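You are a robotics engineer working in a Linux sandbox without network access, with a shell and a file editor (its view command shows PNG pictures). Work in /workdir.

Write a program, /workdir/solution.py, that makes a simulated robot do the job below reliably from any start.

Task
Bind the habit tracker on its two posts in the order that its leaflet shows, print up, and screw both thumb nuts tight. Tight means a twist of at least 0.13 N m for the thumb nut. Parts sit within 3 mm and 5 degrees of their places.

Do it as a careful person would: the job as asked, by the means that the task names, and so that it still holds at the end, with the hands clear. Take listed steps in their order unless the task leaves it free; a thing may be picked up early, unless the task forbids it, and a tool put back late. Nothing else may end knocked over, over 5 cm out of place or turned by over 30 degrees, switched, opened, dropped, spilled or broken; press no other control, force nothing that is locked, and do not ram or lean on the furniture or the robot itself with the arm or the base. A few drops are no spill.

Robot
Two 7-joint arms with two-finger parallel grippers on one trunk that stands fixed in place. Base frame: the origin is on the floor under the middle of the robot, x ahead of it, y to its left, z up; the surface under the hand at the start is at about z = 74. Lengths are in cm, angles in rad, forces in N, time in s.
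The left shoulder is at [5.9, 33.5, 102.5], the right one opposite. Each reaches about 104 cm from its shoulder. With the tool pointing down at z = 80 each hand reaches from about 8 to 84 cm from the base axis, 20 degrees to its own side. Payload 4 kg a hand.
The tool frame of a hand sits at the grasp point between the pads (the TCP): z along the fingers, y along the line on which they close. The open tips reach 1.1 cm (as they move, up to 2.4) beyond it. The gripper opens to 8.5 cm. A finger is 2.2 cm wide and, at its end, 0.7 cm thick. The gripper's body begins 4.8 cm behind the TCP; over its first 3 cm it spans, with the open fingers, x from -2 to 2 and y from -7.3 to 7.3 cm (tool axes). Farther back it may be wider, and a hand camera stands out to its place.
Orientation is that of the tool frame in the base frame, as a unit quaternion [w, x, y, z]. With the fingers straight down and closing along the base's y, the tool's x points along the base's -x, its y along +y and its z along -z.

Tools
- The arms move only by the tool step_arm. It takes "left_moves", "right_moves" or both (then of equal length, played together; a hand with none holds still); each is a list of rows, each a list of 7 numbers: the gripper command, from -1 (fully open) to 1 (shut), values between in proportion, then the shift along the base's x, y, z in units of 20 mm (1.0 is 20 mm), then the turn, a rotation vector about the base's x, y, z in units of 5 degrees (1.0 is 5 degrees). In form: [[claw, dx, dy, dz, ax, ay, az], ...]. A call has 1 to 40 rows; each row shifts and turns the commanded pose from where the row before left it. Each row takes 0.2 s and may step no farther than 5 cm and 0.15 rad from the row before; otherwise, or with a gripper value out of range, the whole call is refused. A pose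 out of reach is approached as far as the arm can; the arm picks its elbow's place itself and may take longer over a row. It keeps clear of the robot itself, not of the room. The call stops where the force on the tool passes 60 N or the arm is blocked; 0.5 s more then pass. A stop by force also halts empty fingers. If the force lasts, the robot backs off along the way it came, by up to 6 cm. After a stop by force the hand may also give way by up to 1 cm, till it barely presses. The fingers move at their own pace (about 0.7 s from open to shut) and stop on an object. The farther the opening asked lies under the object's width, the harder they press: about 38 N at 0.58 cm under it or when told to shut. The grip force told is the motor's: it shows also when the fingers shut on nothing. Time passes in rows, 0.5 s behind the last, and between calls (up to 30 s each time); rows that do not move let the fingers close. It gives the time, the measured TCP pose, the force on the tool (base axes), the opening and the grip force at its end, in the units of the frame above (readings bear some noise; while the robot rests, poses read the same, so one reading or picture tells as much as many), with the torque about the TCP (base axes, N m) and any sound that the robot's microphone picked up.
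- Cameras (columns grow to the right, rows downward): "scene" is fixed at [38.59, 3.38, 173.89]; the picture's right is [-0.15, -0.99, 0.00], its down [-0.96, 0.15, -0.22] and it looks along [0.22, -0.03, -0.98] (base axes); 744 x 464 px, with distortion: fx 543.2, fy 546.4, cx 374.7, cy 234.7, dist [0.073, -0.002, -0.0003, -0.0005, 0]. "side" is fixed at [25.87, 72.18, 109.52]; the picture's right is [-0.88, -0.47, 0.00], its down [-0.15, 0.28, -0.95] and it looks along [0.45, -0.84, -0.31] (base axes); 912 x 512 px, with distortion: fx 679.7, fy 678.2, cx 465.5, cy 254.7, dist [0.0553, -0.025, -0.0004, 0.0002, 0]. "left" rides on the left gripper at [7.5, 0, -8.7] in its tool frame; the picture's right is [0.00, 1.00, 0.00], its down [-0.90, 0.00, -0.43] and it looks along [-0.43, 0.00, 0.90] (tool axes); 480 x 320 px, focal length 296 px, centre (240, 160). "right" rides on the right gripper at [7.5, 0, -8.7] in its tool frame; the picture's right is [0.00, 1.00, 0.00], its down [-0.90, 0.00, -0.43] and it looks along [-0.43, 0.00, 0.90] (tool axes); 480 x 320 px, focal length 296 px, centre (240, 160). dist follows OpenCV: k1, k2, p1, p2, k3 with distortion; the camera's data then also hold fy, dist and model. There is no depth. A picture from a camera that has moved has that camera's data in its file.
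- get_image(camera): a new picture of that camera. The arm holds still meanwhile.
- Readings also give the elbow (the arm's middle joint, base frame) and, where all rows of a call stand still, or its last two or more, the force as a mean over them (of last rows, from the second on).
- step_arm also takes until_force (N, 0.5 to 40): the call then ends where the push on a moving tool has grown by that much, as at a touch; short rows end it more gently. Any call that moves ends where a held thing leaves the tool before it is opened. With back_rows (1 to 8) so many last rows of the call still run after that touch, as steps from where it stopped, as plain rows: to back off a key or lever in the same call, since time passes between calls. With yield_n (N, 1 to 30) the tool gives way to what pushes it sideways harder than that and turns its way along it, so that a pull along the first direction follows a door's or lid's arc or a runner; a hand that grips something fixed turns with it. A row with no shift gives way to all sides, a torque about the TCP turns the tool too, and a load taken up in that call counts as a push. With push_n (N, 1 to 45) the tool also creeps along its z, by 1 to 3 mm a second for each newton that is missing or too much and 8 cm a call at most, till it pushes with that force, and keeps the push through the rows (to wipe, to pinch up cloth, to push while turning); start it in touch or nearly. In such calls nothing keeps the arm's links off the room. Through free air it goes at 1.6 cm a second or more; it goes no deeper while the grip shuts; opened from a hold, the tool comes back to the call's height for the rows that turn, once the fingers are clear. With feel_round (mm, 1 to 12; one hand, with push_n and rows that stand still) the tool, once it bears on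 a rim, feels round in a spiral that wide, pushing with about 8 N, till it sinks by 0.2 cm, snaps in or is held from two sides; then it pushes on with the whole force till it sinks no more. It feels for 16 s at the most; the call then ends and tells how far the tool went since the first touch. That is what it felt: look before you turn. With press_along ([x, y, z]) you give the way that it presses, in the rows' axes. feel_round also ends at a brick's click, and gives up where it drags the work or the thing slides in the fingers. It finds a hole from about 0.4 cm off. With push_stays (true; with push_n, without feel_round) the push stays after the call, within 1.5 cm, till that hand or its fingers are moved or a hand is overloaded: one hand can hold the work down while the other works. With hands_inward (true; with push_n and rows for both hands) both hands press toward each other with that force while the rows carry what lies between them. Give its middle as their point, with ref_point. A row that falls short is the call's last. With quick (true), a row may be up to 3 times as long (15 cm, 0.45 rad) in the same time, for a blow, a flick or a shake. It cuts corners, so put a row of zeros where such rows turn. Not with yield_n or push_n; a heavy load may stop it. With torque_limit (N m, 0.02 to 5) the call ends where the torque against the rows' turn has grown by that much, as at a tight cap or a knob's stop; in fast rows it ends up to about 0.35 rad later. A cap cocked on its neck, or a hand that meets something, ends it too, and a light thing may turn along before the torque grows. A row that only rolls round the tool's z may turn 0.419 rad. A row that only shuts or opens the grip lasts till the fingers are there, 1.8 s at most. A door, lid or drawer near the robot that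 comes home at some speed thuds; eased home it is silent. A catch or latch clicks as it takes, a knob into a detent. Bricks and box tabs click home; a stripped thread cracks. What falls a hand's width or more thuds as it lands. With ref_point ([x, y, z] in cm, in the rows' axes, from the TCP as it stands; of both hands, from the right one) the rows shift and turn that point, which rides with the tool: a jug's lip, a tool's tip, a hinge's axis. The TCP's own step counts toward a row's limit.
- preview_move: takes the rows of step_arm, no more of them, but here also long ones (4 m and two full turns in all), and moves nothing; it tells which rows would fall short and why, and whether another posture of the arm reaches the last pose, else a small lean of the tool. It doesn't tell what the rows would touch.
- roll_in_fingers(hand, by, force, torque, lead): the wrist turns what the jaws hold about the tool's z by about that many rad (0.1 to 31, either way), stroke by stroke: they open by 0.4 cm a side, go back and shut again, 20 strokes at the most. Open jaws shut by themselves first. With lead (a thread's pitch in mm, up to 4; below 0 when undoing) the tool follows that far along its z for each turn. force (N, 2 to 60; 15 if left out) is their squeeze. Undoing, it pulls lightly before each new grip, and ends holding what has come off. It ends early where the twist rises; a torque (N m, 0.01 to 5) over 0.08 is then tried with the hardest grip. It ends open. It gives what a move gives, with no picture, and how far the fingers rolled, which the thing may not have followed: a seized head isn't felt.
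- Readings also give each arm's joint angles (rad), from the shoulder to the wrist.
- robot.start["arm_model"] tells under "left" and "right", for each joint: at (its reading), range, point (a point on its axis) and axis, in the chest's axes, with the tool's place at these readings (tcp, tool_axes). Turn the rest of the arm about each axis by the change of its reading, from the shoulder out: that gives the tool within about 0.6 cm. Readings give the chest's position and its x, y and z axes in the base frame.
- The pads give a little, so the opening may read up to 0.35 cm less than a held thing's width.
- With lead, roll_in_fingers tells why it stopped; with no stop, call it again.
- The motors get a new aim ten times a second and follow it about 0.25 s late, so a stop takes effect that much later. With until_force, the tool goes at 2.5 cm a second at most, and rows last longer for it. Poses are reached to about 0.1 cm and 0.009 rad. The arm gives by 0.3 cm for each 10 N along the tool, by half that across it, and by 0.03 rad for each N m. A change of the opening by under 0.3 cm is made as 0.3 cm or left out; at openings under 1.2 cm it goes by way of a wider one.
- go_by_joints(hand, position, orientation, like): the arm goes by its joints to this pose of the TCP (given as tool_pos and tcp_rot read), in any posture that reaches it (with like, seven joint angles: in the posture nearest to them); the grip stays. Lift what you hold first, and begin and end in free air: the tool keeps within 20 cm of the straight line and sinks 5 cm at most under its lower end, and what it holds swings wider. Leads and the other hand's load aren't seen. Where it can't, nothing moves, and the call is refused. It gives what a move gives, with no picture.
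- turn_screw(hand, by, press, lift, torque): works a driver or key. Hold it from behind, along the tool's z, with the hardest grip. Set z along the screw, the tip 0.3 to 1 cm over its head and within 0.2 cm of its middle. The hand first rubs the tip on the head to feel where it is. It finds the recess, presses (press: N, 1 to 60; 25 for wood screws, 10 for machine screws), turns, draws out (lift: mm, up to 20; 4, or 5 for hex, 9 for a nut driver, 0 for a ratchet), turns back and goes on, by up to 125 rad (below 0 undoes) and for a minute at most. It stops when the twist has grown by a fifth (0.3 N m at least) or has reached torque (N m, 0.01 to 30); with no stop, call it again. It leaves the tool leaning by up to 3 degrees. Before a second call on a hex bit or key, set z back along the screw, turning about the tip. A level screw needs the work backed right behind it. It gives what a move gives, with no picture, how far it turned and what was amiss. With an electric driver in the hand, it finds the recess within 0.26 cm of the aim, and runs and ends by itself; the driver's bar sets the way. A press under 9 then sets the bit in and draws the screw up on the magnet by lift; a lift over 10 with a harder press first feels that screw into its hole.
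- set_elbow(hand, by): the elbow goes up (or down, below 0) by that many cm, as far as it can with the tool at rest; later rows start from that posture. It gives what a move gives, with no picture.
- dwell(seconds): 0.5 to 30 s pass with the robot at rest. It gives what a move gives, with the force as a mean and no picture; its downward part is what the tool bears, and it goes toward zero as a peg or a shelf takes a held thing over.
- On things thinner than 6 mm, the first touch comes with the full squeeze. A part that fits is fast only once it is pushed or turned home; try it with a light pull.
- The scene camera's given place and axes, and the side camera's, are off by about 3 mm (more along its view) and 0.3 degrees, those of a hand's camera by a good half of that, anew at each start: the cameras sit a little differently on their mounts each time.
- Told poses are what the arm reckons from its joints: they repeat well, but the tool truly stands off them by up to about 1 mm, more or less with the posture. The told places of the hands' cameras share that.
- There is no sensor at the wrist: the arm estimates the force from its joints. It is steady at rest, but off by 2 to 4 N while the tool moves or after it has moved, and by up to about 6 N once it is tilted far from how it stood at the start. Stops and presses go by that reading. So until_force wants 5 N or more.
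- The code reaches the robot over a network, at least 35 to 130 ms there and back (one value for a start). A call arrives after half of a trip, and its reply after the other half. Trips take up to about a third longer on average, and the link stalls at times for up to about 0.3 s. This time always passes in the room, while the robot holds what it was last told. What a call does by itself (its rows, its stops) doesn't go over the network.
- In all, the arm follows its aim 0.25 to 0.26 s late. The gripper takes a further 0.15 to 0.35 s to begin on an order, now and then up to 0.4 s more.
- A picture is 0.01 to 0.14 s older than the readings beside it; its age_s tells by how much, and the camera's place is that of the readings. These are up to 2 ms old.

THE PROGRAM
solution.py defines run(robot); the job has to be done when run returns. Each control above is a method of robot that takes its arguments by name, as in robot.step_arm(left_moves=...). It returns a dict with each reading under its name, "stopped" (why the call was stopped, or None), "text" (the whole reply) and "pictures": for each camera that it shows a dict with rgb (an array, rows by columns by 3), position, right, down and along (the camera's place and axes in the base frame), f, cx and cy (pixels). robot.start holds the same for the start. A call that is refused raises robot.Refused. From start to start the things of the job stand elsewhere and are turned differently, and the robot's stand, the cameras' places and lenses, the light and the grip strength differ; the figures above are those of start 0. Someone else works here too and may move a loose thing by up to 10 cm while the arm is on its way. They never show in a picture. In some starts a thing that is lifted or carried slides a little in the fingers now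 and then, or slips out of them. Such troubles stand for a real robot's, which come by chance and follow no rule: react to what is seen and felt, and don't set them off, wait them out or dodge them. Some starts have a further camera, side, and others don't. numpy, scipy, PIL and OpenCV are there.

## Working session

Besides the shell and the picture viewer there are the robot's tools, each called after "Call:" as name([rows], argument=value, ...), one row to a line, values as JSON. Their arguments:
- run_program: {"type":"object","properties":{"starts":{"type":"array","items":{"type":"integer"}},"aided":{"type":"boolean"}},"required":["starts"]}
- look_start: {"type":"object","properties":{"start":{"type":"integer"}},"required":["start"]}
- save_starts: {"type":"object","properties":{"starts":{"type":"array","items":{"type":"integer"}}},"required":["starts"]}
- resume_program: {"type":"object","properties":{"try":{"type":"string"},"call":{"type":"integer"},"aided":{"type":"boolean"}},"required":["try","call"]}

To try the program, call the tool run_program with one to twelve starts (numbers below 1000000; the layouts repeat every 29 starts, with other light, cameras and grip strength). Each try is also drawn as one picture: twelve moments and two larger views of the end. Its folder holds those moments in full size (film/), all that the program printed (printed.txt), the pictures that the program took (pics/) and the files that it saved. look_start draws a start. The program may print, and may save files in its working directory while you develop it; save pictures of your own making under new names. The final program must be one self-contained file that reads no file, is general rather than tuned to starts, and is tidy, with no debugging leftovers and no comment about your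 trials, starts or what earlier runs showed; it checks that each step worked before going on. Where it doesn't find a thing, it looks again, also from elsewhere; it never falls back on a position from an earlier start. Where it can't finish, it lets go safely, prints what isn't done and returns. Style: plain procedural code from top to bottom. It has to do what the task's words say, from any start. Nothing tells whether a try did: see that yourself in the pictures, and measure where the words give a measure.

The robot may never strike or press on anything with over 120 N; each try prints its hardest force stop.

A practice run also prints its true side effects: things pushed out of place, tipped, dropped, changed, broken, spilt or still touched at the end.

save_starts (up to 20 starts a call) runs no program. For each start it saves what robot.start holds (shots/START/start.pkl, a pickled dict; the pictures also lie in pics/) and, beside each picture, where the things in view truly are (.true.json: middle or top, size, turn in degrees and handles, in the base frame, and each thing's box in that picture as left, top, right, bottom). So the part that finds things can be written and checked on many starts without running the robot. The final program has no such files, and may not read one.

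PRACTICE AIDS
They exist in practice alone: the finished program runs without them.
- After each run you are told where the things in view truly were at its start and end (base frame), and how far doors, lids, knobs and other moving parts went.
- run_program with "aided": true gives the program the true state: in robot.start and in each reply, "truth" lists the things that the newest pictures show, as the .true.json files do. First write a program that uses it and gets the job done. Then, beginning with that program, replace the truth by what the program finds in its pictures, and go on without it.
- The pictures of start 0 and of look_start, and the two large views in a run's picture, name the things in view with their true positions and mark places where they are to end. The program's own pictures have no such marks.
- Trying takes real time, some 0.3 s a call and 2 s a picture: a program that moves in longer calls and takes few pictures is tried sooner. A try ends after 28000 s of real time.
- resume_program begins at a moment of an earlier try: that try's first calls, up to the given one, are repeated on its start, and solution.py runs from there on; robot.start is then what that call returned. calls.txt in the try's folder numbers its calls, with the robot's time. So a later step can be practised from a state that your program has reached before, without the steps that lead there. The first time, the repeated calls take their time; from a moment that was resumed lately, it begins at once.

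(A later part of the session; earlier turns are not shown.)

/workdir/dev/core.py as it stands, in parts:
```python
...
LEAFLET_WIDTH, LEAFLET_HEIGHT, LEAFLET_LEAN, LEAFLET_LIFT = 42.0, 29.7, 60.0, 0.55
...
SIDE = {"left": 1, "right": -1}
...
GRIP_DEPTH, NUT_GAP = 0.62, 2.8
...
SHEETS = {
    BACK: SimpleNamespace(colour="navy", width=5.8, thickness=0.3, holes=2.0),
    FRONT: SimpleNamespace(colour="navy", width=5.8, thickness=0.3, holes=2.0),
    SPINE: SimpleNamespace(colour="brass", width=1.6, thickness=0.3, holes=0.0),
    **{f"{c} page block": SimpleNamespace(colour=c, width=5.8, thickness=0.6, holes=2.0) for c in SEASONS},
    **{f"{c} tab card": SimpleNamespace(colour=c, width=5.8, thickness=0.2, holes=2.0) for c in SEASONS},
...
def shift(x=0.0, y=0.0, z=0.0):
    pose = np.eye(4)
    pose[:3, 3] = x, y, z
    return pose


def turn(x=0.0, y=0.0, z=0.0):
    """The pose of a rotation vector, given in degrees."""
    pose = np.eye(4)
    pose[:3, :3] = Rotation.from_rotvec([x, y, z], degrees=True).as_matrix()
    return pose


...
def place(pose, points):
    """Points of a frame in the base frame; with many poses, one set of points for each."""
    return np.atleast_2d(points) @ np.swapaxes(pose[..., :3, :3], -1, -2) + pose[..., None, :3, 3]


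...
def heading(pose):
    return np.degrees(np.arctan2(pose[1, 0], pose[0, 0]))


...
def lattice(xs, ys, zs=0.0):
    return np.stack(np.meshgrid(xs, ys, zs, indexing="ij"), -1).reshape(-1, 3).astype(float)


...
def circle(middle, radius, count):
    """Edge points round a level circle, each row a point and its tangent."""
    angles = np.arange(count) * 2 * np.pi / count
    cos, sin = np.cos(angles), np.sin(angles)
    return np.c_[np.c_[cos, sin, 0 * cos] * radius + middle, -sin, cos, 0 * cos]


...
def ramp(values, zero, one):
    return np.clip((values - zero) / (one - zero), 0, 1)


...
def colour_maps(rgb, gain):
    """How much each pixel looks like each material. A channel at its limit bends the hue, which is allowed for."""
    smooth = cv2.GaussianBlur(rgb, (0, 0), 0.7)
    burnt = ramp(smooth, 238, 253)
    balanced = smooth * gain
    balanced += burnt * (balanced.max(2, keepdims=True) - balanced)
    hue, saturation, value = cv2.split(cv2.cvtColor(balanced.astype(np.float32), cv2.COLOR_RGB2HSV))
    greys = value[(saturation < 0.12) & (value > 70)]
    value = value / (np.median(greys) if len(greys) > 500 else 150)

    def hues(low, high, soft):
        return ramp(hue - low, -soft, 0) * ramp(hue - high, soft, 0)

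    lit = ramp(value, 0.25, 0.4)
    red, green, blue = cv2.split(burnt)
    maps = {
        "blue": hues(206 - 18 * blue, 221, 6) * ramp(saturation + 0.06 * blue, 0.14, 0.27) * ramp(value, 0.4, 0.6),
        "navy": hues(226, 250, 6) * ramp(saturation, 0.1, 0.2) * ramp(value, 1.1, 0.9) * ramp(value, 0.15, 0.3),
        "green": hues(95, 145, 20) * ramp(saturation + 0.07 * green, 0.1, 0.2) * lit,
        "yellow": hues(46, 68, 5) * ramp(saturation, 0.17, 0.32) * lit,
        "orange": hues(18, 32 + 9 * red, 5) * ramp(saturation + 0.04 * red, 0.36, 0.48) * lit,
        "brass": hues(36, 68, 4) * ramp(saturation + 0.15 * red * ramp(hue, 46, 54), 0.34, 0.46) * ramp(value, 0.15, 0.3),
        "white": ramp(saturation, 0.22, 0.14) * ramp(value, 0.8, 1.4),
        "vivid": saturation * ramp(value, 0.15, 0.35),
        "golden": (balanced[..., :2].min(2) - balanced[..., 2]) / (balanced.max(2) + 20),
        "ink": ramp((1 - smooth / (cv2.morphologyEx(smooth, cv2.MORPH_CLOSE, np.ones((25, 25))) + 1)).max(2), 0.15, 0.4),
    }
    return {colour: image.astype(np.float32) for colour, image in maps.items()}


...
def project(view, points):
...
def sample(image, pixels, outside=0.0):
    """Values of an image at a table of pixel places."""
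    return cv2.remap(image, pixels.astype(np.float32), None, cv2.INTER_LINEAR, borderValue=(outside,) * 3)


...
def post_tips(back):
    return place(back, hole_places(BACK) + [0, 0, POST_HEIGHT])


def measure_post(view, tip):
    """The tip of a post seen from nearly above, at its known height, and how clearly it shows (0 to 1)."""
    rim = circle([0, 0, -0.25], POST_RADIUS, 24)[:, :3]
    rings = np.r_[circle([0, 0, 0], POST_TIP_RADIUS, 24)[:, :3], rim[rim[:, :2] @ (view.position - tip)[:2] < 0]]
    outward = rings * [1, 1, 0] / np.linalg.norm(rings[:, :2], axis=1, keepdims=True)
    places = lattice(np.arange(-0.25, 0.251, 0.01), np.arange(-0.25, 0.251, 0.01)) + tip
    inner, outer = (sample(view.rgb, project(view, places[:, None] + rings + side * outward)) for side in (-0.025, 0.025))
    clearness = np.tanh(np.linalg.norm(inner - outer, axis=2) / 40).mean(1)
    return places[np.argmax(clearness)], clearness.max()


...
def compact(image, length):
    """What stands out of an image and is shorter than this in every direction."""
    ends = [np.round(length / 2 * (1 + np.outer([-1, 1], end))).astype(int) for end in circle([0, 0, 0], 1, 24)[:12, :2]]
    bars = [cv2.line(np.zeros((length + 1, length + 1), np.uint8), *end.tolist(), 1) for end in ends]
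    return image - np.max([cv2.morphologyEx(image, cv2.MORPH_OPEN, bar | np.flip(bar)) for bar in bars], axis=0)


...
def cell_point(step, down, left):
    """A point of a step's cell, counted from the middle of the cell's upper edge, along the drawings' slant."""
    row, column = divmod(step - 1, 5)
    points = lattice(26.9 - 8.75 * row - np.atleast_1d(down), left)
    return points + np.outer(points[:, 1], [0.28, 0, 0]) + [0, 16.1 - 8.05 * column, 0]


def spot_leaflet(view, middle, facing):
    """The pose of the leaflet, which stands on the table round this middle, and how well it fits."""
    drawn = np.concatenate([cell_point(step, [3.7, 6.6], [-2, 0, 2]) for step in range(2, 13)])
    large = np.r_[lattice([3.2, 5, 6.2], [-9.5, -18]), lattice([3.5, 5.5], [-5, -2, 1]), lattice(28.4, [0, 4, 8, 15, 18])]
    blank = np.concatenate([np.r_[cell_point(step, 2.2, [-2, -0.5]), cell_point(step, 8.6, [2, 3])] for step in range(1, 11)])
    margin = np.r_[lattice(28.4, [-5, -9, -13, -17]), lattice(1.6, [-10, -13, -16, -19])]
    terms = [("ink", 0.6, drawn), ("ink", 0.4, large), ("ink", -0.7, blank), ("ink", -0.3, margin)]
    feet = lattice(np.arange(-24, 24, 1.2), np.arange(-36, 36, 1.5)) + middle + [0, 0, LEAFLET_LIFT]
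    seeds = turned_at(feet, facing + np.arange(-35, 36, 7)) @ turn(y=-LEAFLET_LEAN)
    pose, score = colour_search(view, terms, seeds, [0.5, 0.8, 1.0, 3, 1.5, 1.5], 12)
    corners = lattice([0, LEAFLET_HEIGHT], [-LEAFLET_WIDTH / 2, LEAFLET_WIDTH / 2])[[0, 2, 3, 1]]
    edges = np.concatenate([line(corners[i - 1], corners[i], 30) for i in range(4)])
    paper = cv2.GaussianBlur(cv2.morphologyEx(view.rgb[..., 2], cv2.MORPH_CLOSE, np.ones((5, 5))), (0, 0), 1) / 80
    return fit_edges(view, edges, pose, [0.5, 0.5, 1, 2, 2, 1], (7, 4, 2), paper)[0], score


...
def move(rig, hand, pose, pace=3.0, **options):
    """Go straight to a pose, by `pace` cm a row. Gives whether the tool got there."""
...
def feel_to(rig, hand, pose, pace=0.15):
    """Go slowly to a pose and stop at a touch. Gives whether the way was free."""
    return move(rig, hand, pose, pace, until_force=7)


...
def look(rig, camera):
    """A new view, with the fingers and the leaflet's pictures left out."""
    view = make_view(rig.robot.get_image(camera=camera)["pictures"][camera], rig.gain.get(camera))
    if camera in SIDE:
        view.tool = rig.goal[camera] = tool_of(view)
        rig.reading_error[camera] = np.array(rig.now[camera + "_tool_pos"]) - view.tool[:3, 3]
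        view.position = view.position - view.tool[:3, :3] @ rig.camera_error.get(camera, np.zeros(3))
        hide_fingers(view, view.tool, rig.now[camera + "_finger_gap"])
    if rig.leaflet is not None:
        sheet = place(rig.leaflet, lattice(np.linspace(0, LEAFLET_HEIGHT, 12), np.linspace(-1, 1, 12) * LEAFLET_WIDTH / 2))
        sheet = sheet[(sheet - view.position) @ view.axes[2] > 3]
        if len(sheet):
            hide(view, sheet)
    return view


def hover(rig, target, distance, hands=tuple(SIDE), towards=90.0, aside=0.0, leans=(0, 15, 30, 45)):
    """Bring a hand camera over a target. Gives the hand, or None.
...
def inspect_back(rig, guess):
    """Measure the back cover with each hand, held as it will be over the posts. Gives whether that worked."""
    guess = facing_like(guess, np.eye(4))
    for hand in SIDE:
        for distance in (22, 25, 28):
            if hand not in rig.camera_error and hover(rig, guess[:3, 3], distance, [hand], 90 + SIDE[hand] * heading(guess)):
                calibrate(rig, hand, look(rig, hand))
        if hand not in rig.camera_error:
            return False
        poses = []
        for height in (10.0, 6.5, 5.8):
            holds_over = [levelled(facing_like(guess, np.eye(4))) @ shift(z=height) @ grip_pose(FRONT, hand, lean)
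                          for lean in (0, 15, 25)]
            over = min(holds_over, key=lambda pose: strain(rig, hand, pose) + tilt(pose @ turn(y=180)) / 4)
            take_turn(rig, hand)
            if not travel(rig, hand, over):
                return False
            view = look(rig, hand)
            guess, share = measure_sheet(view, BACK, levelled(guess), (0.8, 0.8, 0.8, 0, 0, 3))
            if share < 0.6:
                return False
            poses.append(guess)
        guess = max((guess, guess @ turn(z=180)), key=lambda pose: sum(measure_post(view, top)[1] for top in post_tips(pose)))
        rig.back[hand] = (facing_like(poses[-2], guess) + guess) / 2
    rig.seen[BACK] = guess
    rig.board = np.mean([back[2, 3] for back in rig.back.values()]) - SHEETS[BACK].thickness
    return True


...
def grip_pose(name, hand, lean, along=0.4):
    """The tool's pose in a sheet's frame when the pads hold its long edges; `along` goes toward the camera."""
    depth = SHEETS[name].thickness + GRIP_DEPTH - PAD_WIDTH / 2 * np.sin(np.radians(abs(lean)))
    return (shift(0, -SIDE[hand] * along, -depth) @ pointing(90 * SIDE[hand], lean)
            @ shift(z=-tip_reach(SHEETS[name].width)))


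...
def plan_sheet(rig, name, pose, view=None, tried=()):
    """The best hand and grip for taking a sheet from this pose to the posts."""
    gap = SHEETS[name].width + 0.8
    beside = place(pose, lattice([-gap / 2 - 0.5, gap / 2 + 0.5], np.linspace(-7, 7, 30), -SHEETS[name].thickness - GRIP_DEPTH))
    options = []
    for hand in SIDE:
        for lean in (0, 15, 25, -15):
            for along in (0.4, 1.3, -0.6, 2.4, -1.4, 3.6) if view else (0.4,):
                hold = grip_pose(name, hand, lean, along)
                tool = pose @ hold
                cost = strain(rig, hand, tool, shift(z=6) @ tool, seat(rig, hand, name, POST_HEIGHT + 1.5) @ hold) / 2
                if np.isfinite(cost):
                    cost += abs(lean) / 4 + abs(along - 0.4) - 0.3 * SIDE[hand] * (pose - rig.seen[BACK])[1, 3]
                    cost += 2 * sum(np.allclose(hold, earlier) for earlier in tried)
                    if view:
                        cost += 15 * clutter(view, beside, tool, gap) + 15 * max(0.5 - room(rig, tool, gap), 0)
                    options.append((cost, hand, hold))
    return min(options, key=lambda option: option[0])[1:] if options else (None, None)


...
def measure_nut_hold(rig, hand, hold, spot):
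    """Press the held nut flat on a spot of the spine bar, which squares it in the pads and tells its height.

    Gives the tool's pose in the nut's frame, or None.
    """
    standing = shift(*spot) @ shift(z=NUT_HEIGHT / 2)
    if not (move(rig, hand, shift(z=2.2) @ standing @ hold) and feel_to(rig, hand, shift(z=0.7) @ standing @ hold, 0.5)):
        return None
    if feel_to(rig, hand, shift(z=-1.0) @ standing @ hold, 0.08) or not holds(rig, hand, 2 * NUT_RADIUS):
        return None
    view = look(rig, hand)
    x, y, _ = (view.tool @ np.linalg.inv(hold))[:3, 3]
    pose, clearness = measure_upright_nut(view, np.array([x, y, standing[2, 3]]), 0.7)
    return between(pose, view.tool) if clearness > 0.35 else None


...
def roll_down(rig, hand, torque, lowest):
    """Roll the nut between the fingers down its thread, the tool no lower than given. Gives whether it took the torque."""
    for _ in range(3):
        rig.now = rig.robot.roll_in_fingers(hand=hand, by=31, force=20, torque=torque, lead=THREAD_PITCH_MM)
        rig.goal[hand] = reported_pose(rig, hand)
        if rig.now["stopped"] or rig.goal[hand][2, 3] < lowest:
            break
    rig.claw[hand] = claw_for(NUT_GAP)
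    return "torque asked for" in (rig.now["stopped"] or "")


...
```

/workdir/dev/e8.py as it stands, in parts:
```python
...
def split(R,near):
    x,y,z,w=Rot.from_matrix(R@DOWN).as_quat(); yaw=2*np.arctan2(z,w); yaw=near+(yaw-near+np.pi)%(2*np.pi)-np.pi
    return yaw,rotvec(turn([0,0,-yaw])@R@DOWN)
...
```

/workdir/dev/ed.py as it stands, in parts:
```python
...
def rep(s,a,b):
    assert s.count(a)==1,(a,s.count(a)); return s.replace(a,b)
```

```bash
cd /workdir/dev; cat > /tmp/e.py <<'EOF'
from ed import *
s=open('p1.py').read()
s=rep(s,'''    red, green, blue = cv2.split(burnt)
''','''    red, green, blue = cv2.split(burnt)
    paper = cv2.morphologyEx(smooth, cv2.MORPH_CLOSE, np.ones((25, 25))) + 1
''')
s=rep(s,'''"brass": hues(36, 68, 4) * ramp(saturation + 0.15 * red * ramp(hue, 46, 54), 0.34, 0.46) * ramp(value, 0.15, 0.3),''',
'''"brass": (hues(36, 68, 4) * ramp(saturation + 0.15 * red * ramp(hue, 46, 54), 0.34, 0.46)
                  * ramp(value, 0.15, 0.3)),''')
s=rep(s,'''ramp((1 - smooth / (cv2.morphologyEx(smooth, cv2.MORPH_CLOSE, np.ones((25, 25))) + 1)).max(2), 0.15, 0.4)''','''ramp((1 - smooth / paper).max(2), 0.15, 0.4)''')
s=rep(s,'''    inner, outer = (sample(view.rgb, project(view, places[:, None] + rings + side * outward)) for side in (-0.025, 0.025))''',
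'''    inner, outer = (sample(view.rgb, project(view, places[:, None] + rings + out * outward)) for out in (-0.025, 0.025))''')
s=rep(s,'''    ends = [np.round(length / 2 * (1 + np.outer([-1, 1], end))).astype(int) for end in circle([0, 0, 0], 1, 24)[:12, :2]]''',
'''    ways = circle([0, 0, 0], 1, 24)[:12, :2]
    ends = [np.round(length / 2 * (1 + np.outer([-1, 1], way))).astype(int) for way in ways]''')
s=rep(s,'''lattice([3.5, 5.5], [-5, -2, 1]), lattice(28.4, [0, 4, 8, 15, 18])]''','''lattice([3.5, 5.5], [-5, -2, 1]),
                  lattice(28.4, [0, 4, 8, 15, 18])]''')
s=rep(s,'''cell_point(step, 8.6, [2, 3])] for step in range(1, 11)])''','''cell_point(step, 8.6, [2, 3])]
                            for step in range(1, 11)])''')
open('p1.py','w').write(s)
s=open('p2.py').read()
s=rep(s,'''        sheet = place(rig.leaflet, lattice(np.linspace(0, LEAFLET_HEIGHT, 12), np.linspace(-1, 1, 12) * LEAFLET_WIDTH / 2))''',
'''        shares = np.linspace(0, 1, 12)
        sheet = place(rig.leaflet, lattice(shares * LEAFLET_HEIGHT, (shares - 0.5) * LEAFLET_WIDTH))''')
open('p2.py','w').write(s)
s=open('p3.py').read()
s=rep(s,'''        for distance in (22, 25, 28):
            if hand not in rig.camera_error and hover(rig, guess[:3, 3], distance, [hand], 90 + SIDE[hand] * heading(guess)):''',
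'''        towards = 90 + SIDE[hand] * heading(guess)
        for distance in (22, 25, 28):
            if hand not in rig.camera_error and hover(rig, guess[:3, 3], distance, [hand], towards):''')
s=rep(s,'''        guess = max((guess, guess @ turn(z=180)), key=lambda pose: sum(measure_post(view, top)[1] for top in post_tips(pose)))''',
'''        guess = max((guess, guess @ turn(z=180)),
                    key=lambda pose: sum(measure_post(view, tip)[1] for tip in post_tips(pose)))''')
s=rep(s,'''    beside = place(pose, lattice([-gap / 2 - 0.5, gap / 2 + 0.5], np.linspace(-7, 7, 30), -SHEETS[name].thickness - GRIP_DEPTH))''',
'''    depth = SHEETS[name].thickness + GRIP_DEPTH
    beside = place(pose, lattice([-gap / 2 - 0.5, gap / 2 + 0.5], np.linspace(-7, 7, 30), -depth))''')
open('p3.py','w').write(s)
s=open('p3b.py').read()
s=rep(s,'''    if not (move(rig, hand, shift(z=2.2) @ standing @ hold) and feel_to(rig, hand, shift(z=0.7) @ standing @ hold, 0.5)):
        return None
    if feel_to(rig, hand, shift(z=-1.0) @ standing @ hold, 0.08) or''','''    tool = standing @ hold
    if not (move(rig, hand, shift(z=2.2) @ tool) and feel_to(rig, hand, shift(z=0.7) @ tool, 0.5)):
        return None
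    if feel_to(rig, hand, shift(z=-1.0) @ tool, 0.08) or''')
s=rep(s,'''"""Roll the nut between the fingers down its thread, the tool no lower than given. Gives whether it took the torque."""''',
'''"""Roll the held nut down its thread, the tool no lower than given. Gives whether it took the torque."""''')
open('p3b.py','w').write(s)
EOF
PYTHONPATH=. python /tmp/e.py; ./build.sh; awk 'length>120{print FILENAME":"FNR": "$0}' p1.py p2.py p3.py p3b.py p4.py; cp core.py core_v3.py; cat sm.py; cd ..; python -c "
import solution"
```

```text
1488 core.py
# summary of runs: sm.py RUN
import sys,glob,re
for d in sorted(sum([glob.glob(f'/workdir/runs/{p}*/log.txt') for p in sys.argv[1:]],[])):
    L=open(d).read().split('\n'); t='\n'.join(L); out=[]
    c=lambda p: len(re.findall(p,t))
    print(d.split('/')[-2], L[-2][:12], '|', open(d.replace('log.txt','printed.txt')).read().strip()[:150].replace('\n',' '))
    print('   picks %d/%d thread %d/%d inspNone %d | nuts: insp %d/%d pick %d/%d stand %d sunk %s onpost None %d rolls %s | left %d elbow %d sound %d'%(
      c('pick_sheet -> True'),c('>> pick_sheet'),c('thread_sheet -> True'),c('>> thread_sheet'),c(r'inspect_sheet -> \[None'),
      c(r'inspect_nut -> \[_'),c('>> inspect_nut'),c('pick_nut -> True'),c('>> pick_nut'),c('>> stand_up'),' '.join(re.findall(r'lower_nut .* -> (\S+)',t)),c('nut_on_post .* -> None'),
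      ' '.join(('%.0f'%float(m[1])+('T' if 'torque asked' in m[0] else '' if m[0].strip()=='None' else '?')) for m in re.findall(r"roll_in_fingers \{.*\} (.*) (\S+) \d+ \[.*\] \[",t)),c('left the tool'),c(r'c\d+ elbow'),c('!! sound')))
```

Call:
run_program(starts=[1015,1030,1032,1033,1034,1035,1036,1037,1038,1039,1041,1042])

```text
start 1015: the program ran to its end; ended at 917 s after 387 calls; force stops 0; side effects: none; picture: runs/021_start1015/film.png
truly, at the start (base frame, cm): blue page block middle [67.8, 18.6, 75.9], turned -90.0 degrees; blue tab card middle [59.0, -23.8, 75.7], turned -90.0 degrees; orange page block middle [50.2, 18.6, 75.9], turned -90.0 degrees; orange tab card middle [76.6, -23.8, 75.7], turned -90.0 degrees; yellow page block middle [76.6, 18.6, 75.9], turned -90.0 degrees; yellow tab card middle [50.2, -23.8, 75.7], turned -90.0 degrees; green page block middle [59.0, 18.6, 75.9], turned -90.0 degrees; green tab card middle [67.8, -23.8, 75.7], turned -90.0 degrees; starry front cover middle [50.9, -2.4, 75.7], turned -90.0 degrees; spine bar middle [58.4, -2.4, 75.7], turned -90.0 degrees; thumb nut middle [74.9, -1.2, 75.4], turned 89.0 degrees; thumb nut middle [73.7, -5.9, 75.4], turned -80.0 degrees; binding project board middle [63.4, -2.4, 74.8], turned -90.0 degrees; tracker back cover middle [67.9, -2.4, 77.3], turned -90.0 degrees
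truly, at the end (base frame, cm): blue page block middle [67.9, -2.4, 75.4], turned -90.0 degrees; blue tab card middle [67.9, -2.8, 75.8], turned -90.0 degrees; orange page block middle [67.8, -2.5, 76.2], turned -90.0 degrees; orange tab card middle [67.9, -2.8, 76.6], turned -90.0 degrees; yellow page block middle [67.8, -2.4, 77.0], turned -90.0 degrees; yellow tab card middle [67.9, -2.8, 77.4], turned -90.0 degrees; green page block middle [67.9, -2.5, 77.8], turned -90.0 degrees; green tab card middle [67.9, -2.8, 78.2], turned -91.0 degrees; starry front cover middle [67.8, -2.3, 78.4], turned -91.0 degrees; spine bar middle [69.9, -2.3, 78.7], turned -91.0 degrees; thumb nut middle [69.9, -7.4, 79.5], turned 85.0 degrees; thumb nut middle [69.9, 2.6, 79.5], turned -81.0 degrees; binding project board middle [63.4, -2.4, 74.8], turned -90.0 degrees; tracker back cover middle [67.9, -2.4, 77.3], turned -90.0 degrees
The habit tracker is bound and both thumb nuts are tight.

start 1030: the program ran to its end; ended at 840 s after 345 calls; force stops 0; side effects: none; picture: runs/021_start1030/film.png
truly, at the start (base frame, cm): blue page block middle [67.8, 18.6, 75.9], turned -90.0 degrees; blue tab card middle [59.0, -23.8, 75.7], turned -90.0 degrees; orange page block middle [50.2, 18.6, 75.9], turned -90.0 degrees; orange tab card middle [76.6, -23.8, 75.7], turned -90.0 degrees; yellow page block middle [76.6, 18.6, 75.9], turned -90.0 degrees; yellow tab card middle [50.2, -23.8, 75.7], turned -90.0 degrees; green page block middle [59.0, 18.6, 75.9], turned -90.0 degrees; green tab card middle [67.8, -23.8, 75.7], turned -90.0 degrees; starry front cover middle [50.9, -2.4, 75.7], turned -90.0 degrees; spine bar middle [58.4, -2.4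, 75.7], turned -90.0 degrees; thumb nut middle [74.2, 0.5, 75.4], turned -39.0 degrees; thumb nut middle [76.9, -6.4, 75.4], turned -90.0 degrees; binding project board middle [63.4, -2.4, 74.8], turned -90.0 degrees; tracker back cover middle [67.9, -2.4, 77.3], turned -90.0 degrees
truly, at the end (base frame, cm): blue page block middle [67.9, -2.5, 75.4], turned -89.0 degrees; blue tab card middle [67.9, -2.7, 75.8], turned -90.0 degrees; orange page block middle [67.9, -2.4, 76.2], turned -90.0 degrees; orange tab card middle [67.9, -2.7, 76.6], turned -90.0 degrees; yellow page block middle [67.9, -2.4, 77.0], turned -89.0 degrees; yellow tab card middle [67.9, -2.9, 77.4], turned -90.0 degrees; green page block middle [67.9, -2.3, 77.8], turned -89.0 degrees; green tab card middle [67.9, -2.7, 78.2], turned -90.0 degrees; starry front cover middle [67.9, -2.3, 78.4], turned -90.0 degrees; spine bar middle [70.0, -2.2, 78.7], turned -89.0 degrees; thumb nut middle [69.9, 2.6, 79.5], turned -45.0 degrees; thumb nut middle [69.9, -7.4, 79.5], turned -127.0 degrees; binding project board middle [63.4, -2.4, 74.8], turned -90.0 degrees; tracker back cover middle [67.9, -2.4, 77.3], turned -90.0 degrees
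The habit tracker is bound and both thumb nuts are tight.

start 1032: the program ran to its end; ended at 859 s after 343 calls; force stops 0; side effects: none; picture: runs/021_start1032/film.png
truly, at the start (base frame, cm): blue page block middle [67.8, 18.6, 75.9], turned -90.0 degrees; blue tab card middle [59.0, -23.8, 75.7], turned -90.0 degrees; orange page block middle [50.2, 18.6, 75.9], turned -90.0 degrees; orange tab card middle [76.6, -23.8, 75.7], turned -90.0 degrees; yellow page block middle [76.6, 18.6, 75.9], turned -90.0 degrees; yellow tab card middle [50.2, -23.8, 75.7], turned -90.0 degrees; green page block middle [59.0, 18.6, 75.9], turned -90.0 degrees; green tab card middle [67.8, -23.8, 75.7], turned -90.0 degrees; starry front cover middle [50.9, -2.4, 75.7], turned -90.0 degrees; spine bar middle [58.4, -2.4, 75.7], turned -90.0 degrees; thumb nut middle [60.2, 8.2, 75.4], turned 131.0 degrees; thumb nut middle [79.9, 2.5, 75.4], turned -3.0 degrees; binding project board middle [63.4, -2.4, 74.8], turned -90.0 degrees; tracker back cover middle [67.9, -2.4, 77.3], turned -90.0 degrees
truly, at the end (base frame, cm): blue page block middle [68.0, -2.4, 75.4], turned -90.0 degrees; blue tab card middle [67.9, -2.7, 75.8], turned -90.0 degrees; orange page block middle [68.0, -2.4, 76.2], turned -90.0 degrees; orange tab card middle [67.9, -2.7, 76.6], turned -90.0 degrees; yellow page block middle [67.9, -2.5, 77.0], turned -90.0 degrees; yellow tab card middle [67.9, -2.7, 77.4], turned -90.0 degrees; green page block middle [68.0, -2.4, 77.8], turned -90.0 degrees; green tab card middle [67.9, -2.7, 78.2], turned -90.0 degrees; starry front cover middle [67.9, -2.3, 78.4], turned -90.0 degrees; spine bar middle [70.0, -2.3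, 78.7], turned -90.0 degrees; thumb nut middle [70.0, -7.4, 79.5], turned 155.0 degrees; thumb nut middle [69.9, 2.6, 79.5], turned 20.0 degrees; binding project board middle [63.4, -2.4, 74.8], turned -90.0 degrees; tracker back cover middle [67.9, -2.4, 77.3], turned -90.0 degrees
The habit tracker is bound and both thumb nuts are tight.

start 1033: the program ran to its end; ended at 895 s after 347 calls; force stops 0; side effects: none; picture: runs/021_start1033/film.png
truly, at the start (base frame, cm): blue page block middle [62.8, 18.6, 75.9], turned -90.0 degrees; blue tab card middle [54.0, -23.8, 75.7], turned -90.0 degrees; orange page block middle [45.2, 18.6, 75.9], turned -90.0 degrees; orange tab card middle [71.6, -23.8, 75.7], turned -90.0 degrees; yellow page block middle [71.6, 18.6, 75.9], turned -90.0 degrees; yellow tab card middle [45.2, -23.8, 75.7], turned -90.0 degrees; green page block middle [54.0, 18.6, 75.9], turned -90.0 degrees; green tab card middle [62.8, -23.8, 75.7], turned -90.0 degrees; starry front cover middle [45.9, -2.4, 75.7], turned -90.0 degrees; spine bar middle [53.4, -2.4, 75.7], turned -90.0 degrees; thumb nut middle [59.6, 8.8, 75.4], turned -152.0 degrees; thumb nut middle [74.7, -10.1, 75.4], turned -47.0 degrees; binding project board middle [58.4, -2.4, 74.8], turned -90.0 degrees; tracker back cover middle [62.9, -2.4, 77.3], turned -90.0 degrees
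truly, at the end (base frame, cm): blue page block middle [62.9, -2.4, 75.4], turned -90.0 degrees; blue tab card middle [62.8, -2.9, 75.8], turned -91.0 degrees; orange page block middle [62.8, -2.5, 76.2], turned -90.0 degrees; orange tab card middle [62.9, -2.9, 76.6], turned -91.0 degrees; yellow page block middle [62.9, -2.5, 77.0], turned -90.0 degrees; yellow tab card middle [62.9, -2.9, 77.4], turned -91.0 degrees; green page block middle [62.9, -2.5, 77.8], turned -90.0 degrees; green tab card middle [62.9, -2.9, 78.2], turned -91.0 degrees; starry front cover middle [62.9, -2.4, 78.4], turned -91.0 degrees; spine bar middle [64.9, -2.4, 78.7], turned -90.0 degrees; thumb nut middle [64.9, -7.4, 79.5], turned -128.0 degrees; thumb nut middle [64.9, 2.6, 79.5], turned -73.0 degrees; binding project board middle [58.4, -2.4, 74.8], turned -90.0 degrees; tracker back cover middle [62.9, -2.4, 77.3], turned -90.0 degrees
The habit tracker is bound and both thumb nuts are tight.

start 1034: the program ran to its end; ended at 895 s after 378 calls; force stops 0; side effects: none; picture: runs/021_start1034/film.png
truly, at the start (base frame, cm): blue page block middle [67.8, 13.6, 75.9], turned -90.0 degrees; blue tab card middle [59.0, -28.8, 75.7], turned -90.0 degrees; orange page block middle [50.2, 13.6, 75.9], turned -90.0 degrees; orange tab card middle [76.6, -28.8, 75.7], turned -90.0 degrees; yellow page block middle [76.6, 13.6, 75.9], turned -90.0 degrees; yellow tab card middle [50.2, -28.8, 75.7], turned -90.0 degrees; green page block middle [59.0, 13.6, 75.9], turned -90.0 degrees; green tab card middle [67.8, -28.8, 75.7], turned -90.0 degrees; starry front cover middle [50.9, -7.4, 75.7], turned -90.0 degrees; spine bar middle [58.4, -7.4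, 75.7], turned -90.0 degrees; thumb nut middle [71.2, 3.7, 75.4], turned -161.0 degrees; thumb nut middle [78.9, 3.6, 75.4], turned 50.0 degrees; binding project board middle [63.4, -7.4, 74.8], turned -90.0 degrees; tracker back cover middle [67.9, -7.4, 77.3], turned -90.0 degrees
truly, at the end (base frame, cm): blue page block middle [67.8, -7.3, 75.4], turned -90.0 degrees; blue tab card middle [67.8, -7.7, 75.8], turned -90.0 degrees; orange page block middle [67.9, -7.2, 76.2], turned -90.0 degrees; orange tab card middle [67.9, -7.7, 76.6], turned -91.0 degrees; yellow page block middle [67.9, -7.2, 77.0], turned -90.0 degrees; yellow tab card middle [67.8, -7.7, 77.4], turned -90.0 degrees; green page block middle [67.8, -7.3, 77.8], turned -90.0 degrees; green tab card middle [67.9, -7.7, 78.2], turned -91.0 degrees; starry front cover middle [67.9, -7.2, 78.4], turned -91.0 degrees; spine bar middle [69.8, -7.2, 78.7], turned -91.0 degrees; thumb nut middle [69.9, -12.3, 79.5], turned -153.0 degrees; thumb nut middle [69.9, -2.3, 79.5], turned 74.0 degrees; binding project board middle [63.4, -7.4, 74.8], turned -90.0 degrees; tracker back cover middle [67.9, -7.3, 77.3], turned -90.0 degrees
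The habit tracker is bound and both thumb nuts are tight.

start 1035: the program ran to its end; ended at 849 s after 347 calls; force stops 0; side effects: none; picture: runs/021_start1035/film.png
truly, at the start (base frame, cm): blue page block middle [62.8, 13.6, 75.9], turned -90.0 degrees; blue tab card middle [54.0, -28.8, 75.7], turned -90.0 degrees; orange page block middle [45.2, 13.6, 75.9], turned -90.0 degrees; orange tab card middle [71.6, -28.8, 75.7], turned -90.0 degrees; yellow page block middle [71.6, 13.6, 75.9], turned -90.0 degrees; yellow tab card middle [45.2, -28.8, 75.7], turned -90.0 degrees; green page block middle [54.0, 13.6, 75.9], turned -90.0 degrees; green tab card middle [62.8, -28.8, 75.7], turned -90.0 degrees; starry front cover middle [45.9, -7.4, 75.7], turned -90.0 degrees; spine bar middle [53.4, -7.4, 75.7], turned -90.0 degrees; thumb nut middle [58.9, 3.7, 75.4], turned 58.0 degrees; thumb nut middle [70.4, -17.2, 75.4], turned -42.0 degrees; binding project board middle [58.4, -7.4, 74.8], turned -90.0 degrees; tracker back cover middle [62.9, -7.4, 77.3], turned -90.0 degrees
truly, at the end (base frame, cm): blue page block middle [62.8, -7.3, 75.4], turned -90.0 degrees; blue tab card middle [62.9, -7.7, 75.8], turned -91.0 degrees; orange page block middle [62.8, -7.4, 76.2], turned -90.0 degrees; orange tab card middle [62.9, -7.7, 76.6], turned -90.0 degrees; yellow page block middle [62.9, -7.4, 77.0], turned -90.0 degrees; yellow tab card middle [63.0, -7.8, 77.4], turned -91.0 degrees; green page block middle [62.8, -7.3, 77.8], turned -90.0 degrees; green tab card middle [62.9, -7.7, 78.2], turned -90.0 degrees; starry front cover middle [62.9, -7.2, 78.4], turned -90.0 degrees; spine bar middle [64.9, -7.2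, 78.7], turned -91.0 degrees; thumb nut middle [64.9, -2.4, 79.5], turned 80.0 degrees; thumb nut middle [64.9, -12.4, 79.5], turned -77.0 degrees; binding project board middle [58.4, -7.4, 74.8], turned -90.0 degrees; tracker back cover middle [62.9, -7.4, 77.3], turned -90.0 degrees
The habit tracker is bound and both thumb nuts are tight.

start 1036: the program ran to its end; ended at 853 s after 348 calls; force stops 0; side effects: none; picture: runs/021_start1036/film.png
truly, at the start (base frame, cm): blue page block middle [67.8, 13.6, 75.9], turned -90.0 degrees; blue tab card middle [59.0, -28.8, 75.7], turned -90.0 degrees; orange page block middle [50.2, 13.6, 75.9], turned -90.0 degrees; orange tab card middle [76.6, -28.8, 75.7], turned -90.0 degrees; yellow page block middle [76.6, 13.6, 75.9], turned -90.0 degrees; yellow tab card middle [50.2, -28.8, 75.7], turned -90.0 degrees; green page block middle [59.0, 13.6, 75.9], turned -90.0 degrees; green tab card middle [67.8, -28.8, 75.7], turned -90.0 degrees; starry front cover middle [50.9, -7.4, 75.7], turned -90.0 degrees; spine bar middle [58.4, -7.4, 75.7], turned -90.0 degrees; thumb nut middle [61.9, 0.9, 75.4], turned -71.0 degrees; thumb nut middle [73.0, -18.4, 75.4], turned -16.0 degrees; binding project board middle [63.4, -7.4, 74.8], turned -90.0 degrees; tracker back cover middle [67.9, -7.4, 77.3], turned -90.0 degrees
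truly, at the end (base frame, cm): blue page block middle [67.9, -7.3, 75.4], turned -91.0 degrees; blue tab card middle [67.9, -7.7, 75.8], turned -91.0 degrees; orange page block middle [67.9, -7.3, 76.2], turned -91.0 degrees; orange tab card middle [67.9, -7.7, 76.6], turned -91.0 degrees; yellow page block middle [67.9, -7.3, 77.0], turned -90.0 degrees; yellow tab card middle [67.9, -7.8, 77.4], turned -91.0 degrees; green page block middle [68.0, -7.4, 77.8], turned -90.0 degrees; green tab card middle [67.9, -7.8, 78.2], turned -91.0 degrees; starry front cover middle [67.9, -7.3, 78.4], turned -91.0 degrees; spine bar middle [70.0, -7.3, 78.7], turned -91.0 degrees; thumb nut middle [70.0, -2.4, 79.5], turned -44.0 degrees; thumb nut middle [69.9, -12.4, 79.5], turned -4.0 degrees; binding project board middle [63.4, -7.4, 74.8], turned -90.0 degrees; tracker back cover middle [67.9, -7.4, 77.3], turned -90.0 degrees
The habit tracker is bound and both thumb nuts are tight.

start 1037: the program ran to its end; ended at 871 s after 347 calls; force stops 0; side effects: none; picture: runs/021_start1037/film.png
truly, at the start (base frame, cm): blue page block middle [67.8, 18.6, 75.9], turned -90.0 degrees; blue tab card middle [59.0, -23.8, 75.7], turned -90.0 degrees; orange page block middle [50.2, 18.6, 75.9], turned -90.0 degrees; orange tab card middle [76.6, -23.8, 75.7], turned -90.0 degrees; yellow page block middle [76.6, 18.6, 75.9], turned -90.0 degrees; yellow tab card middle [50.2, -23.8, 75.7], turned -90.0 degrees; green page block middle [59.0, 18.6, 75.9], turned -90.0 degrees; green tab card middle [67.8, -23.8, 75.7], turned -90.0 degrees; starry front cover middle [50.9, -2.4, 75.7], turned -90.0 degrees; spine bar middle [58.4, -2.4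, 75.7], turned -90.0 degrees; thumb nut middle [76.3, 6.0, 75.4], turned -170.0 degrees; thumb nut middle [85.9, -28.1, 74.6], turned 101.0 degrees; binding project board middle [63.4, -2.4, 74.8], turned -90.0 degrees; tracker back cover middle [67.9, -2.4, 77.3], turned -90.0 degrees
truly, at the end (base frame, cm): blue page block middle [68.0, -2.3, 75.4], turned -89.0 degrees; blue tab card middle [68.0, -2.7, 75.8], turned -90.0 degrees; orange page block middle [67.9, -2.4, 76.2], turned -89.0 degrees; orange tab card middle [67.9, -2.7, 76.6], turned -90.0 degrees; yellow page block middle [68.0, -2.3, 77.0], turned -90.0 degrees; yellow tab card middle [67.9, -2.7, 77.4], turned -90.0 degrees; green page block middle [67.9, -2.3, 77.8], turned -90.0 degrees; green tab card middle [67.9, -2.7, 78.2], turned -91.0 degrees; starry front cover middle [67.9, -2.2, 78.4], turned -91.0 degrees; spine bar middle [69.9, -2.2, 78.7], turned -90.0 degrees; thumb nut middle [70.0, -7.3, 79.5], turned -146.0 degrees; thumb nut middle [69.9, 2.7, 79.5], turned 103.0 degrees; binding project board middle [63.4, -2.4, 74.8], turned -90.0 degrees; tracker back cover middle [68.0, -2.3, 77.3], turned -90.0 degrees
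The habit tracker is bound and both thumb nuts are tight.

start 1038: the program ran to its end; ended at 886 s after 365 calls; force stops 0; side effects: none; picture: runs/021_start1038/film.png
truly, at the start (base frame, cm): blue page block middle [67.8, 18.6, 75.9], turned -90.0 degrees; blue tab card middle [59.0, -23.8, 75.7], turned -90.0 degrees; orange page block middle [50.2, 18.6, 75.9], turned -90.0 degrees; orange tab card middle [76.6, -23.8, 75.7], turned -90.0 degrees; yellow page block middle [76.6, 18.6, 75.9], turned -90.0 degrees; yellow tab card middle [50.2, -23.8, 75.7], turned -90.0 degrees; green page block middle [59.0, 18.6, 75.9], turned -90.0 degrees; green tab card middle [67.8, -23.8, 75.7], turned -90.0 degrees; starry front cover middle [50.9, -2.4, 75.7], turned -90.0 degrees; spine bar middle [58.4, -2.4, 75.7], turned -90.0 degrees; thumb nut middle [73.9, -0.9, 75.4], turned -177.0 degrees; thumb nut middle [78.5, 6.6, 75.4], turned 39.0 degrees; binding project board middle [63.4, -2.4, 74.8], turned -90.0 degrees; tracker back cover middle [67.9, -2.4, 77.3], turned -90.0 degrees
truly, at the end (base frame, cm): blue page block middle [67.9, -2.5, 75.4], turned -90.0 degrees; blue tab card middle [68.0, -2.7, 75.8], turned -90.0 degrees; orange page block middle [67.8, -2.5, 76.2], turned -90.0 degrees; orange tab card middle [67.9, -2.7, 76.6], turned -91.0 degrees; yellow page block middle [67.9, -2.4, 77.0], turned -90.0 degrees; yellow tab card middle [67.8, -2.7, 77.4], turned -91.0 degrees; green page block middle [67.9, -2.4, 77.8], turned -91.0 degrees; green tab card middle [67.8, -2.7, 78.2], turned -91.0 degrees; starry front cover middle [67.9, -2.3, 78.4], turned -91.0 degrees; spine bar middle [70.0, -2.4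, 78.7], turned -91.0 degrees; thumb nut middle [69.9, -7.4, 79.5], turned -179.0 degrees; thumb nut middle [69.9, 2.6, 79.5], turned 25.0 degrees; binding project board middle [63.4, -2.4, 74.8], turned -90.0 degrees; tracker back cover middle [67.9, -2.4, 77.3], turned -90.0 degrees
The habit tracker is bound and both thumb nuts are tight.

start 1039: the program ran to its end; ended at 853 s after 347 calls; force stops 0; side effects: none; picture: runs/021_start1039/film.png
truly, at the start (base frame, cm): blue page block middle [67.8, 18.6, 75.9], turned -90.0 degrees; blue tab card middle [59.0, -23.8, 75.7], turned -90.0 degrees; orange page block middle [50.2, 18.6, 75.9], turned -90.0 degrees; orange tab card middle [76.6, -23.8, 75.7], turned -90.0 degrees; yellow page block middle [76.6, 18.6, 75.9], turned -90.0 degrees; yellow tab card middle [50.2, -23.8, 75.7], turned -90.0 degrees; green page block middle [59.0, 18.6, 75.9], turned -90.0 degrees; green tab card middle [67.8, -23.8, 75.7], turned -90.0 degrees; starry front cover middle [50.9, -2.4, 75.7], turned -90.0 degrees; spine bar middle [58.4, -2.4, 75.7], turned -90.0 degrees; thumb nut middle [74.0, 0.4, 75.4], turned 178.0 degrees; thumb nut middle [80.1, -13.2, 75.4], turned 84.0 degrees; binding project board middle [63.4, -2.4, 74.8], turned -90.0 degrees; tracker back cover middle [67.9, -2.4, 77.3], turned -90.0 degrees
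truly, at the end (base frame, cm): blue page block middle [67.8, -2.4, 75.4], turned -90.0 degrees; blue tab card middle [67.8, -2.7, 75.8], turned -91.0 degrees; orange page block middle [67.9, -2.3, 76.2], turned -90.0 degrees; orange tab card middle [67.8, -2.7, 76.6], turned -90.0 degrees; yellow page block middle [67.8, -2.4, 77.0], turned -91.0 degrees; yellow tab card middle [67.9, -2.7, 77.4], turned -90.0 degrees; green page block middle [67.8, -2.3, 77.8], turned -90.0 degrees; green tab card middle [68.0, -2.7, 78.2], turned -90.0 degrees; starry front cover middle [67.9, -2.2, 78.4], turned -91.0 degrees; spine bar middle [69.9, -2.3, 78.7], turned -91.0 degrees; thumb nut middle [69.9, -7.3, 79.5], turned 175.0 degrees; thumb nut middle [69.9, 2.7, 79.5], turned 49.0 degrees; binding project board middle [63.4, -2.4, 74.8], turned -90.0 degrees; tracker back cover middle [67.9, -2.3, 77.3], turned -90.0 degrees
The habit tracker is bound and both thumb nuts are tight.

start 1041: the program ran to its end; ended at 924 s after 374 calls; force stops 0; side effects: none; picture: runs/021_start1041/film.png
truly, at the start (base frame, cm): blue page block middle [57.8, 13.6, 75.9], turned -90.0 degrees; blue tab card middle [49.0, -28.8, 75.7], turned -90.0 degrees; orange page block middle [40.2, 13.6, 75.9], turned -90.0 degrees; orange tab card middle [66.6, -28.8, 75.7], turned -90.0 degrees; yellow page block middle [66.6, 13.6, 75.9], turned -90.0 degrees; yellow tab card middle [40.2, -28.8, 75.7], turned -90.0 degrees; green page block middle [49.0, 13.6, 75.9], turned -90.0 degrees; green tab card middle [57.8, -28.8, 75.7], turned -90.0 degrees; starry front cover middle [40.9, -7.4, 75.7], turned -90.0 degrees; spine bar middle [48.4, -7.4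, 75.7], turned -90.0 degrees; thumb nut middle [63.7, 1.3, 75.4], turned 38.0 degrees; thumb nut middle [73.9, 21.0, 74.6], turned -31.0 degrees; tracker back cover middle [57.9, -7.4, 77.3], turned -90.0 degrees; binding project board middle [53.4, -7.4, 74.8], turned -90.0 degrees; binding leaflet middle [85.8, -7.7, 87.3], turned -88.0 degrees
truly, at the end (base frame, cm): blue page block middle [57.9, -7.4, 75.4], turned -90.0 degrees; blue tab card middle [57.9, -7.9, 75.8], turned -91.0 degrees; orange page block middle [58.0, -7.5, 76.2], turned -90.0 degrees; orange tab card middle [57.9, -7.8, 76.6], turned -91.0 degrees; yellow page block middle [57.9, -7.4, 77.0], turned -91.0 degrees; yellow tab card middle [58.0, -7.8, 77.4], turned -91.0 degrees; green page block middle [57.9, -7.4, 77.8], turned -90.0 degrees; green tab card middle [57.9, -7.8, 78.2], turned -91.0 degrees; starry front cover middle [57.9, -7.4, 78.4], turned -90.0 degrees; spine bar middle [60.0, -7.4, 78.7], turned -90.0 degrees; thumb nut middle [59.9, -12.4, 79.5], turned 31.0 degrees; thumb nut middle [59.9, -2.4, 79.5], turned 52.0 degrees; binding project board middle [53.4, -7.4, 74.8], turned -90.0 degrees; tracker back cover middle [57.9, -7.4, 77.3], turned -90.0 degrees
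The habit tracker is bound and both thumb nuts are tight.

start 1042: the program ran to its end; ended at 473 s after 333 calls; force stops 0; side effects: none; picture: runs/021_start1042/film.png
truly, at the start (base frame, cm): blue page block middle [67.8, 18.6, 75.9], turned -90.0 degrees; blue tab card middle [59.0, -23.8, 75.7], turned -90.0 degrees; orange page block middle [50.2, 18.6, 75.9], turned -90.0 degrees; orange tab card middle [76.6, -23.8, 75.7], turned -90.0 degrees; yellow page block middle [76.6, 18.6, 75.9], turned -90.0 degrees; yellow tab card middle [50.2, -23.8, 75.7], turned -90.0 degrees; green page block middle [59.0, 18.6, 75.9], turned -90.0 degrees; green tab card middle [67.8, -23.8, 75.7], turned -90.0 degrees; starry front cover middle [50.9, -2.4, 75.7], turned -90.0 degrees; spine bar middle [58.4, -2.4, 75.7], turned -90.0 degrees; thumb nut middle [61.2, 7.7, 75.4], turned 152.0 degrees; thumb nut middle [78.8, -9.5, 75.4], turned -55.0 degrees; binding project board middle [63.4, -2.4, 74.8], turned -90.0 degrees; tracker back cover middle [67.9, -2.4, 77.3], turned -90.0 degrees
truly, at the end (base frame, cm): blue page block middle [67.9, -2.5, 75.4], turned -90.0 degrees; blue tab card middle [68.1, -2.8, 75.8], turned -90.0 degrees; orange page block middle [67.9, -2.5, 76.2], turned -90.0 degrees; orange tab card middle [68.0, -2.8, 76.6], turned -90.0 degrees; yellow page block middle [67.9, -2.5, 76.9], turned -90.0 degrees; yellow tab card middle [67.9, -2.7, 77.3], turned -90.0 degrees; green page block middle [68.1, -2.4, 77.7], turned -90.0 degrees; green tab card middle [68.0, -2.9, 78.1], turned -90.0 degrees; starry front cover middle [68.0, -2.4, 78.4], turned -90.0 degrees; spine bar middle [63.3, -2.5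, 75.1], turned -90.0 degrees; thumb nut middle [61.2, 7.7, 75.4], turned 152.0 degrees; thumb nut middle [78.8, -9.5, 75.4], turned -55.0 degrees; binding project board middle [63.4, -2.4, 74.8], turned -90.0 degrees; tracker back cover middle [68.0, -2.4, 77.3], turned -90.0 degrees
Stopped: the spine bar would not go onto the posts. Not done: stack the spine bar, tighten the first thumb nut, tighten the second thumb nut.
```

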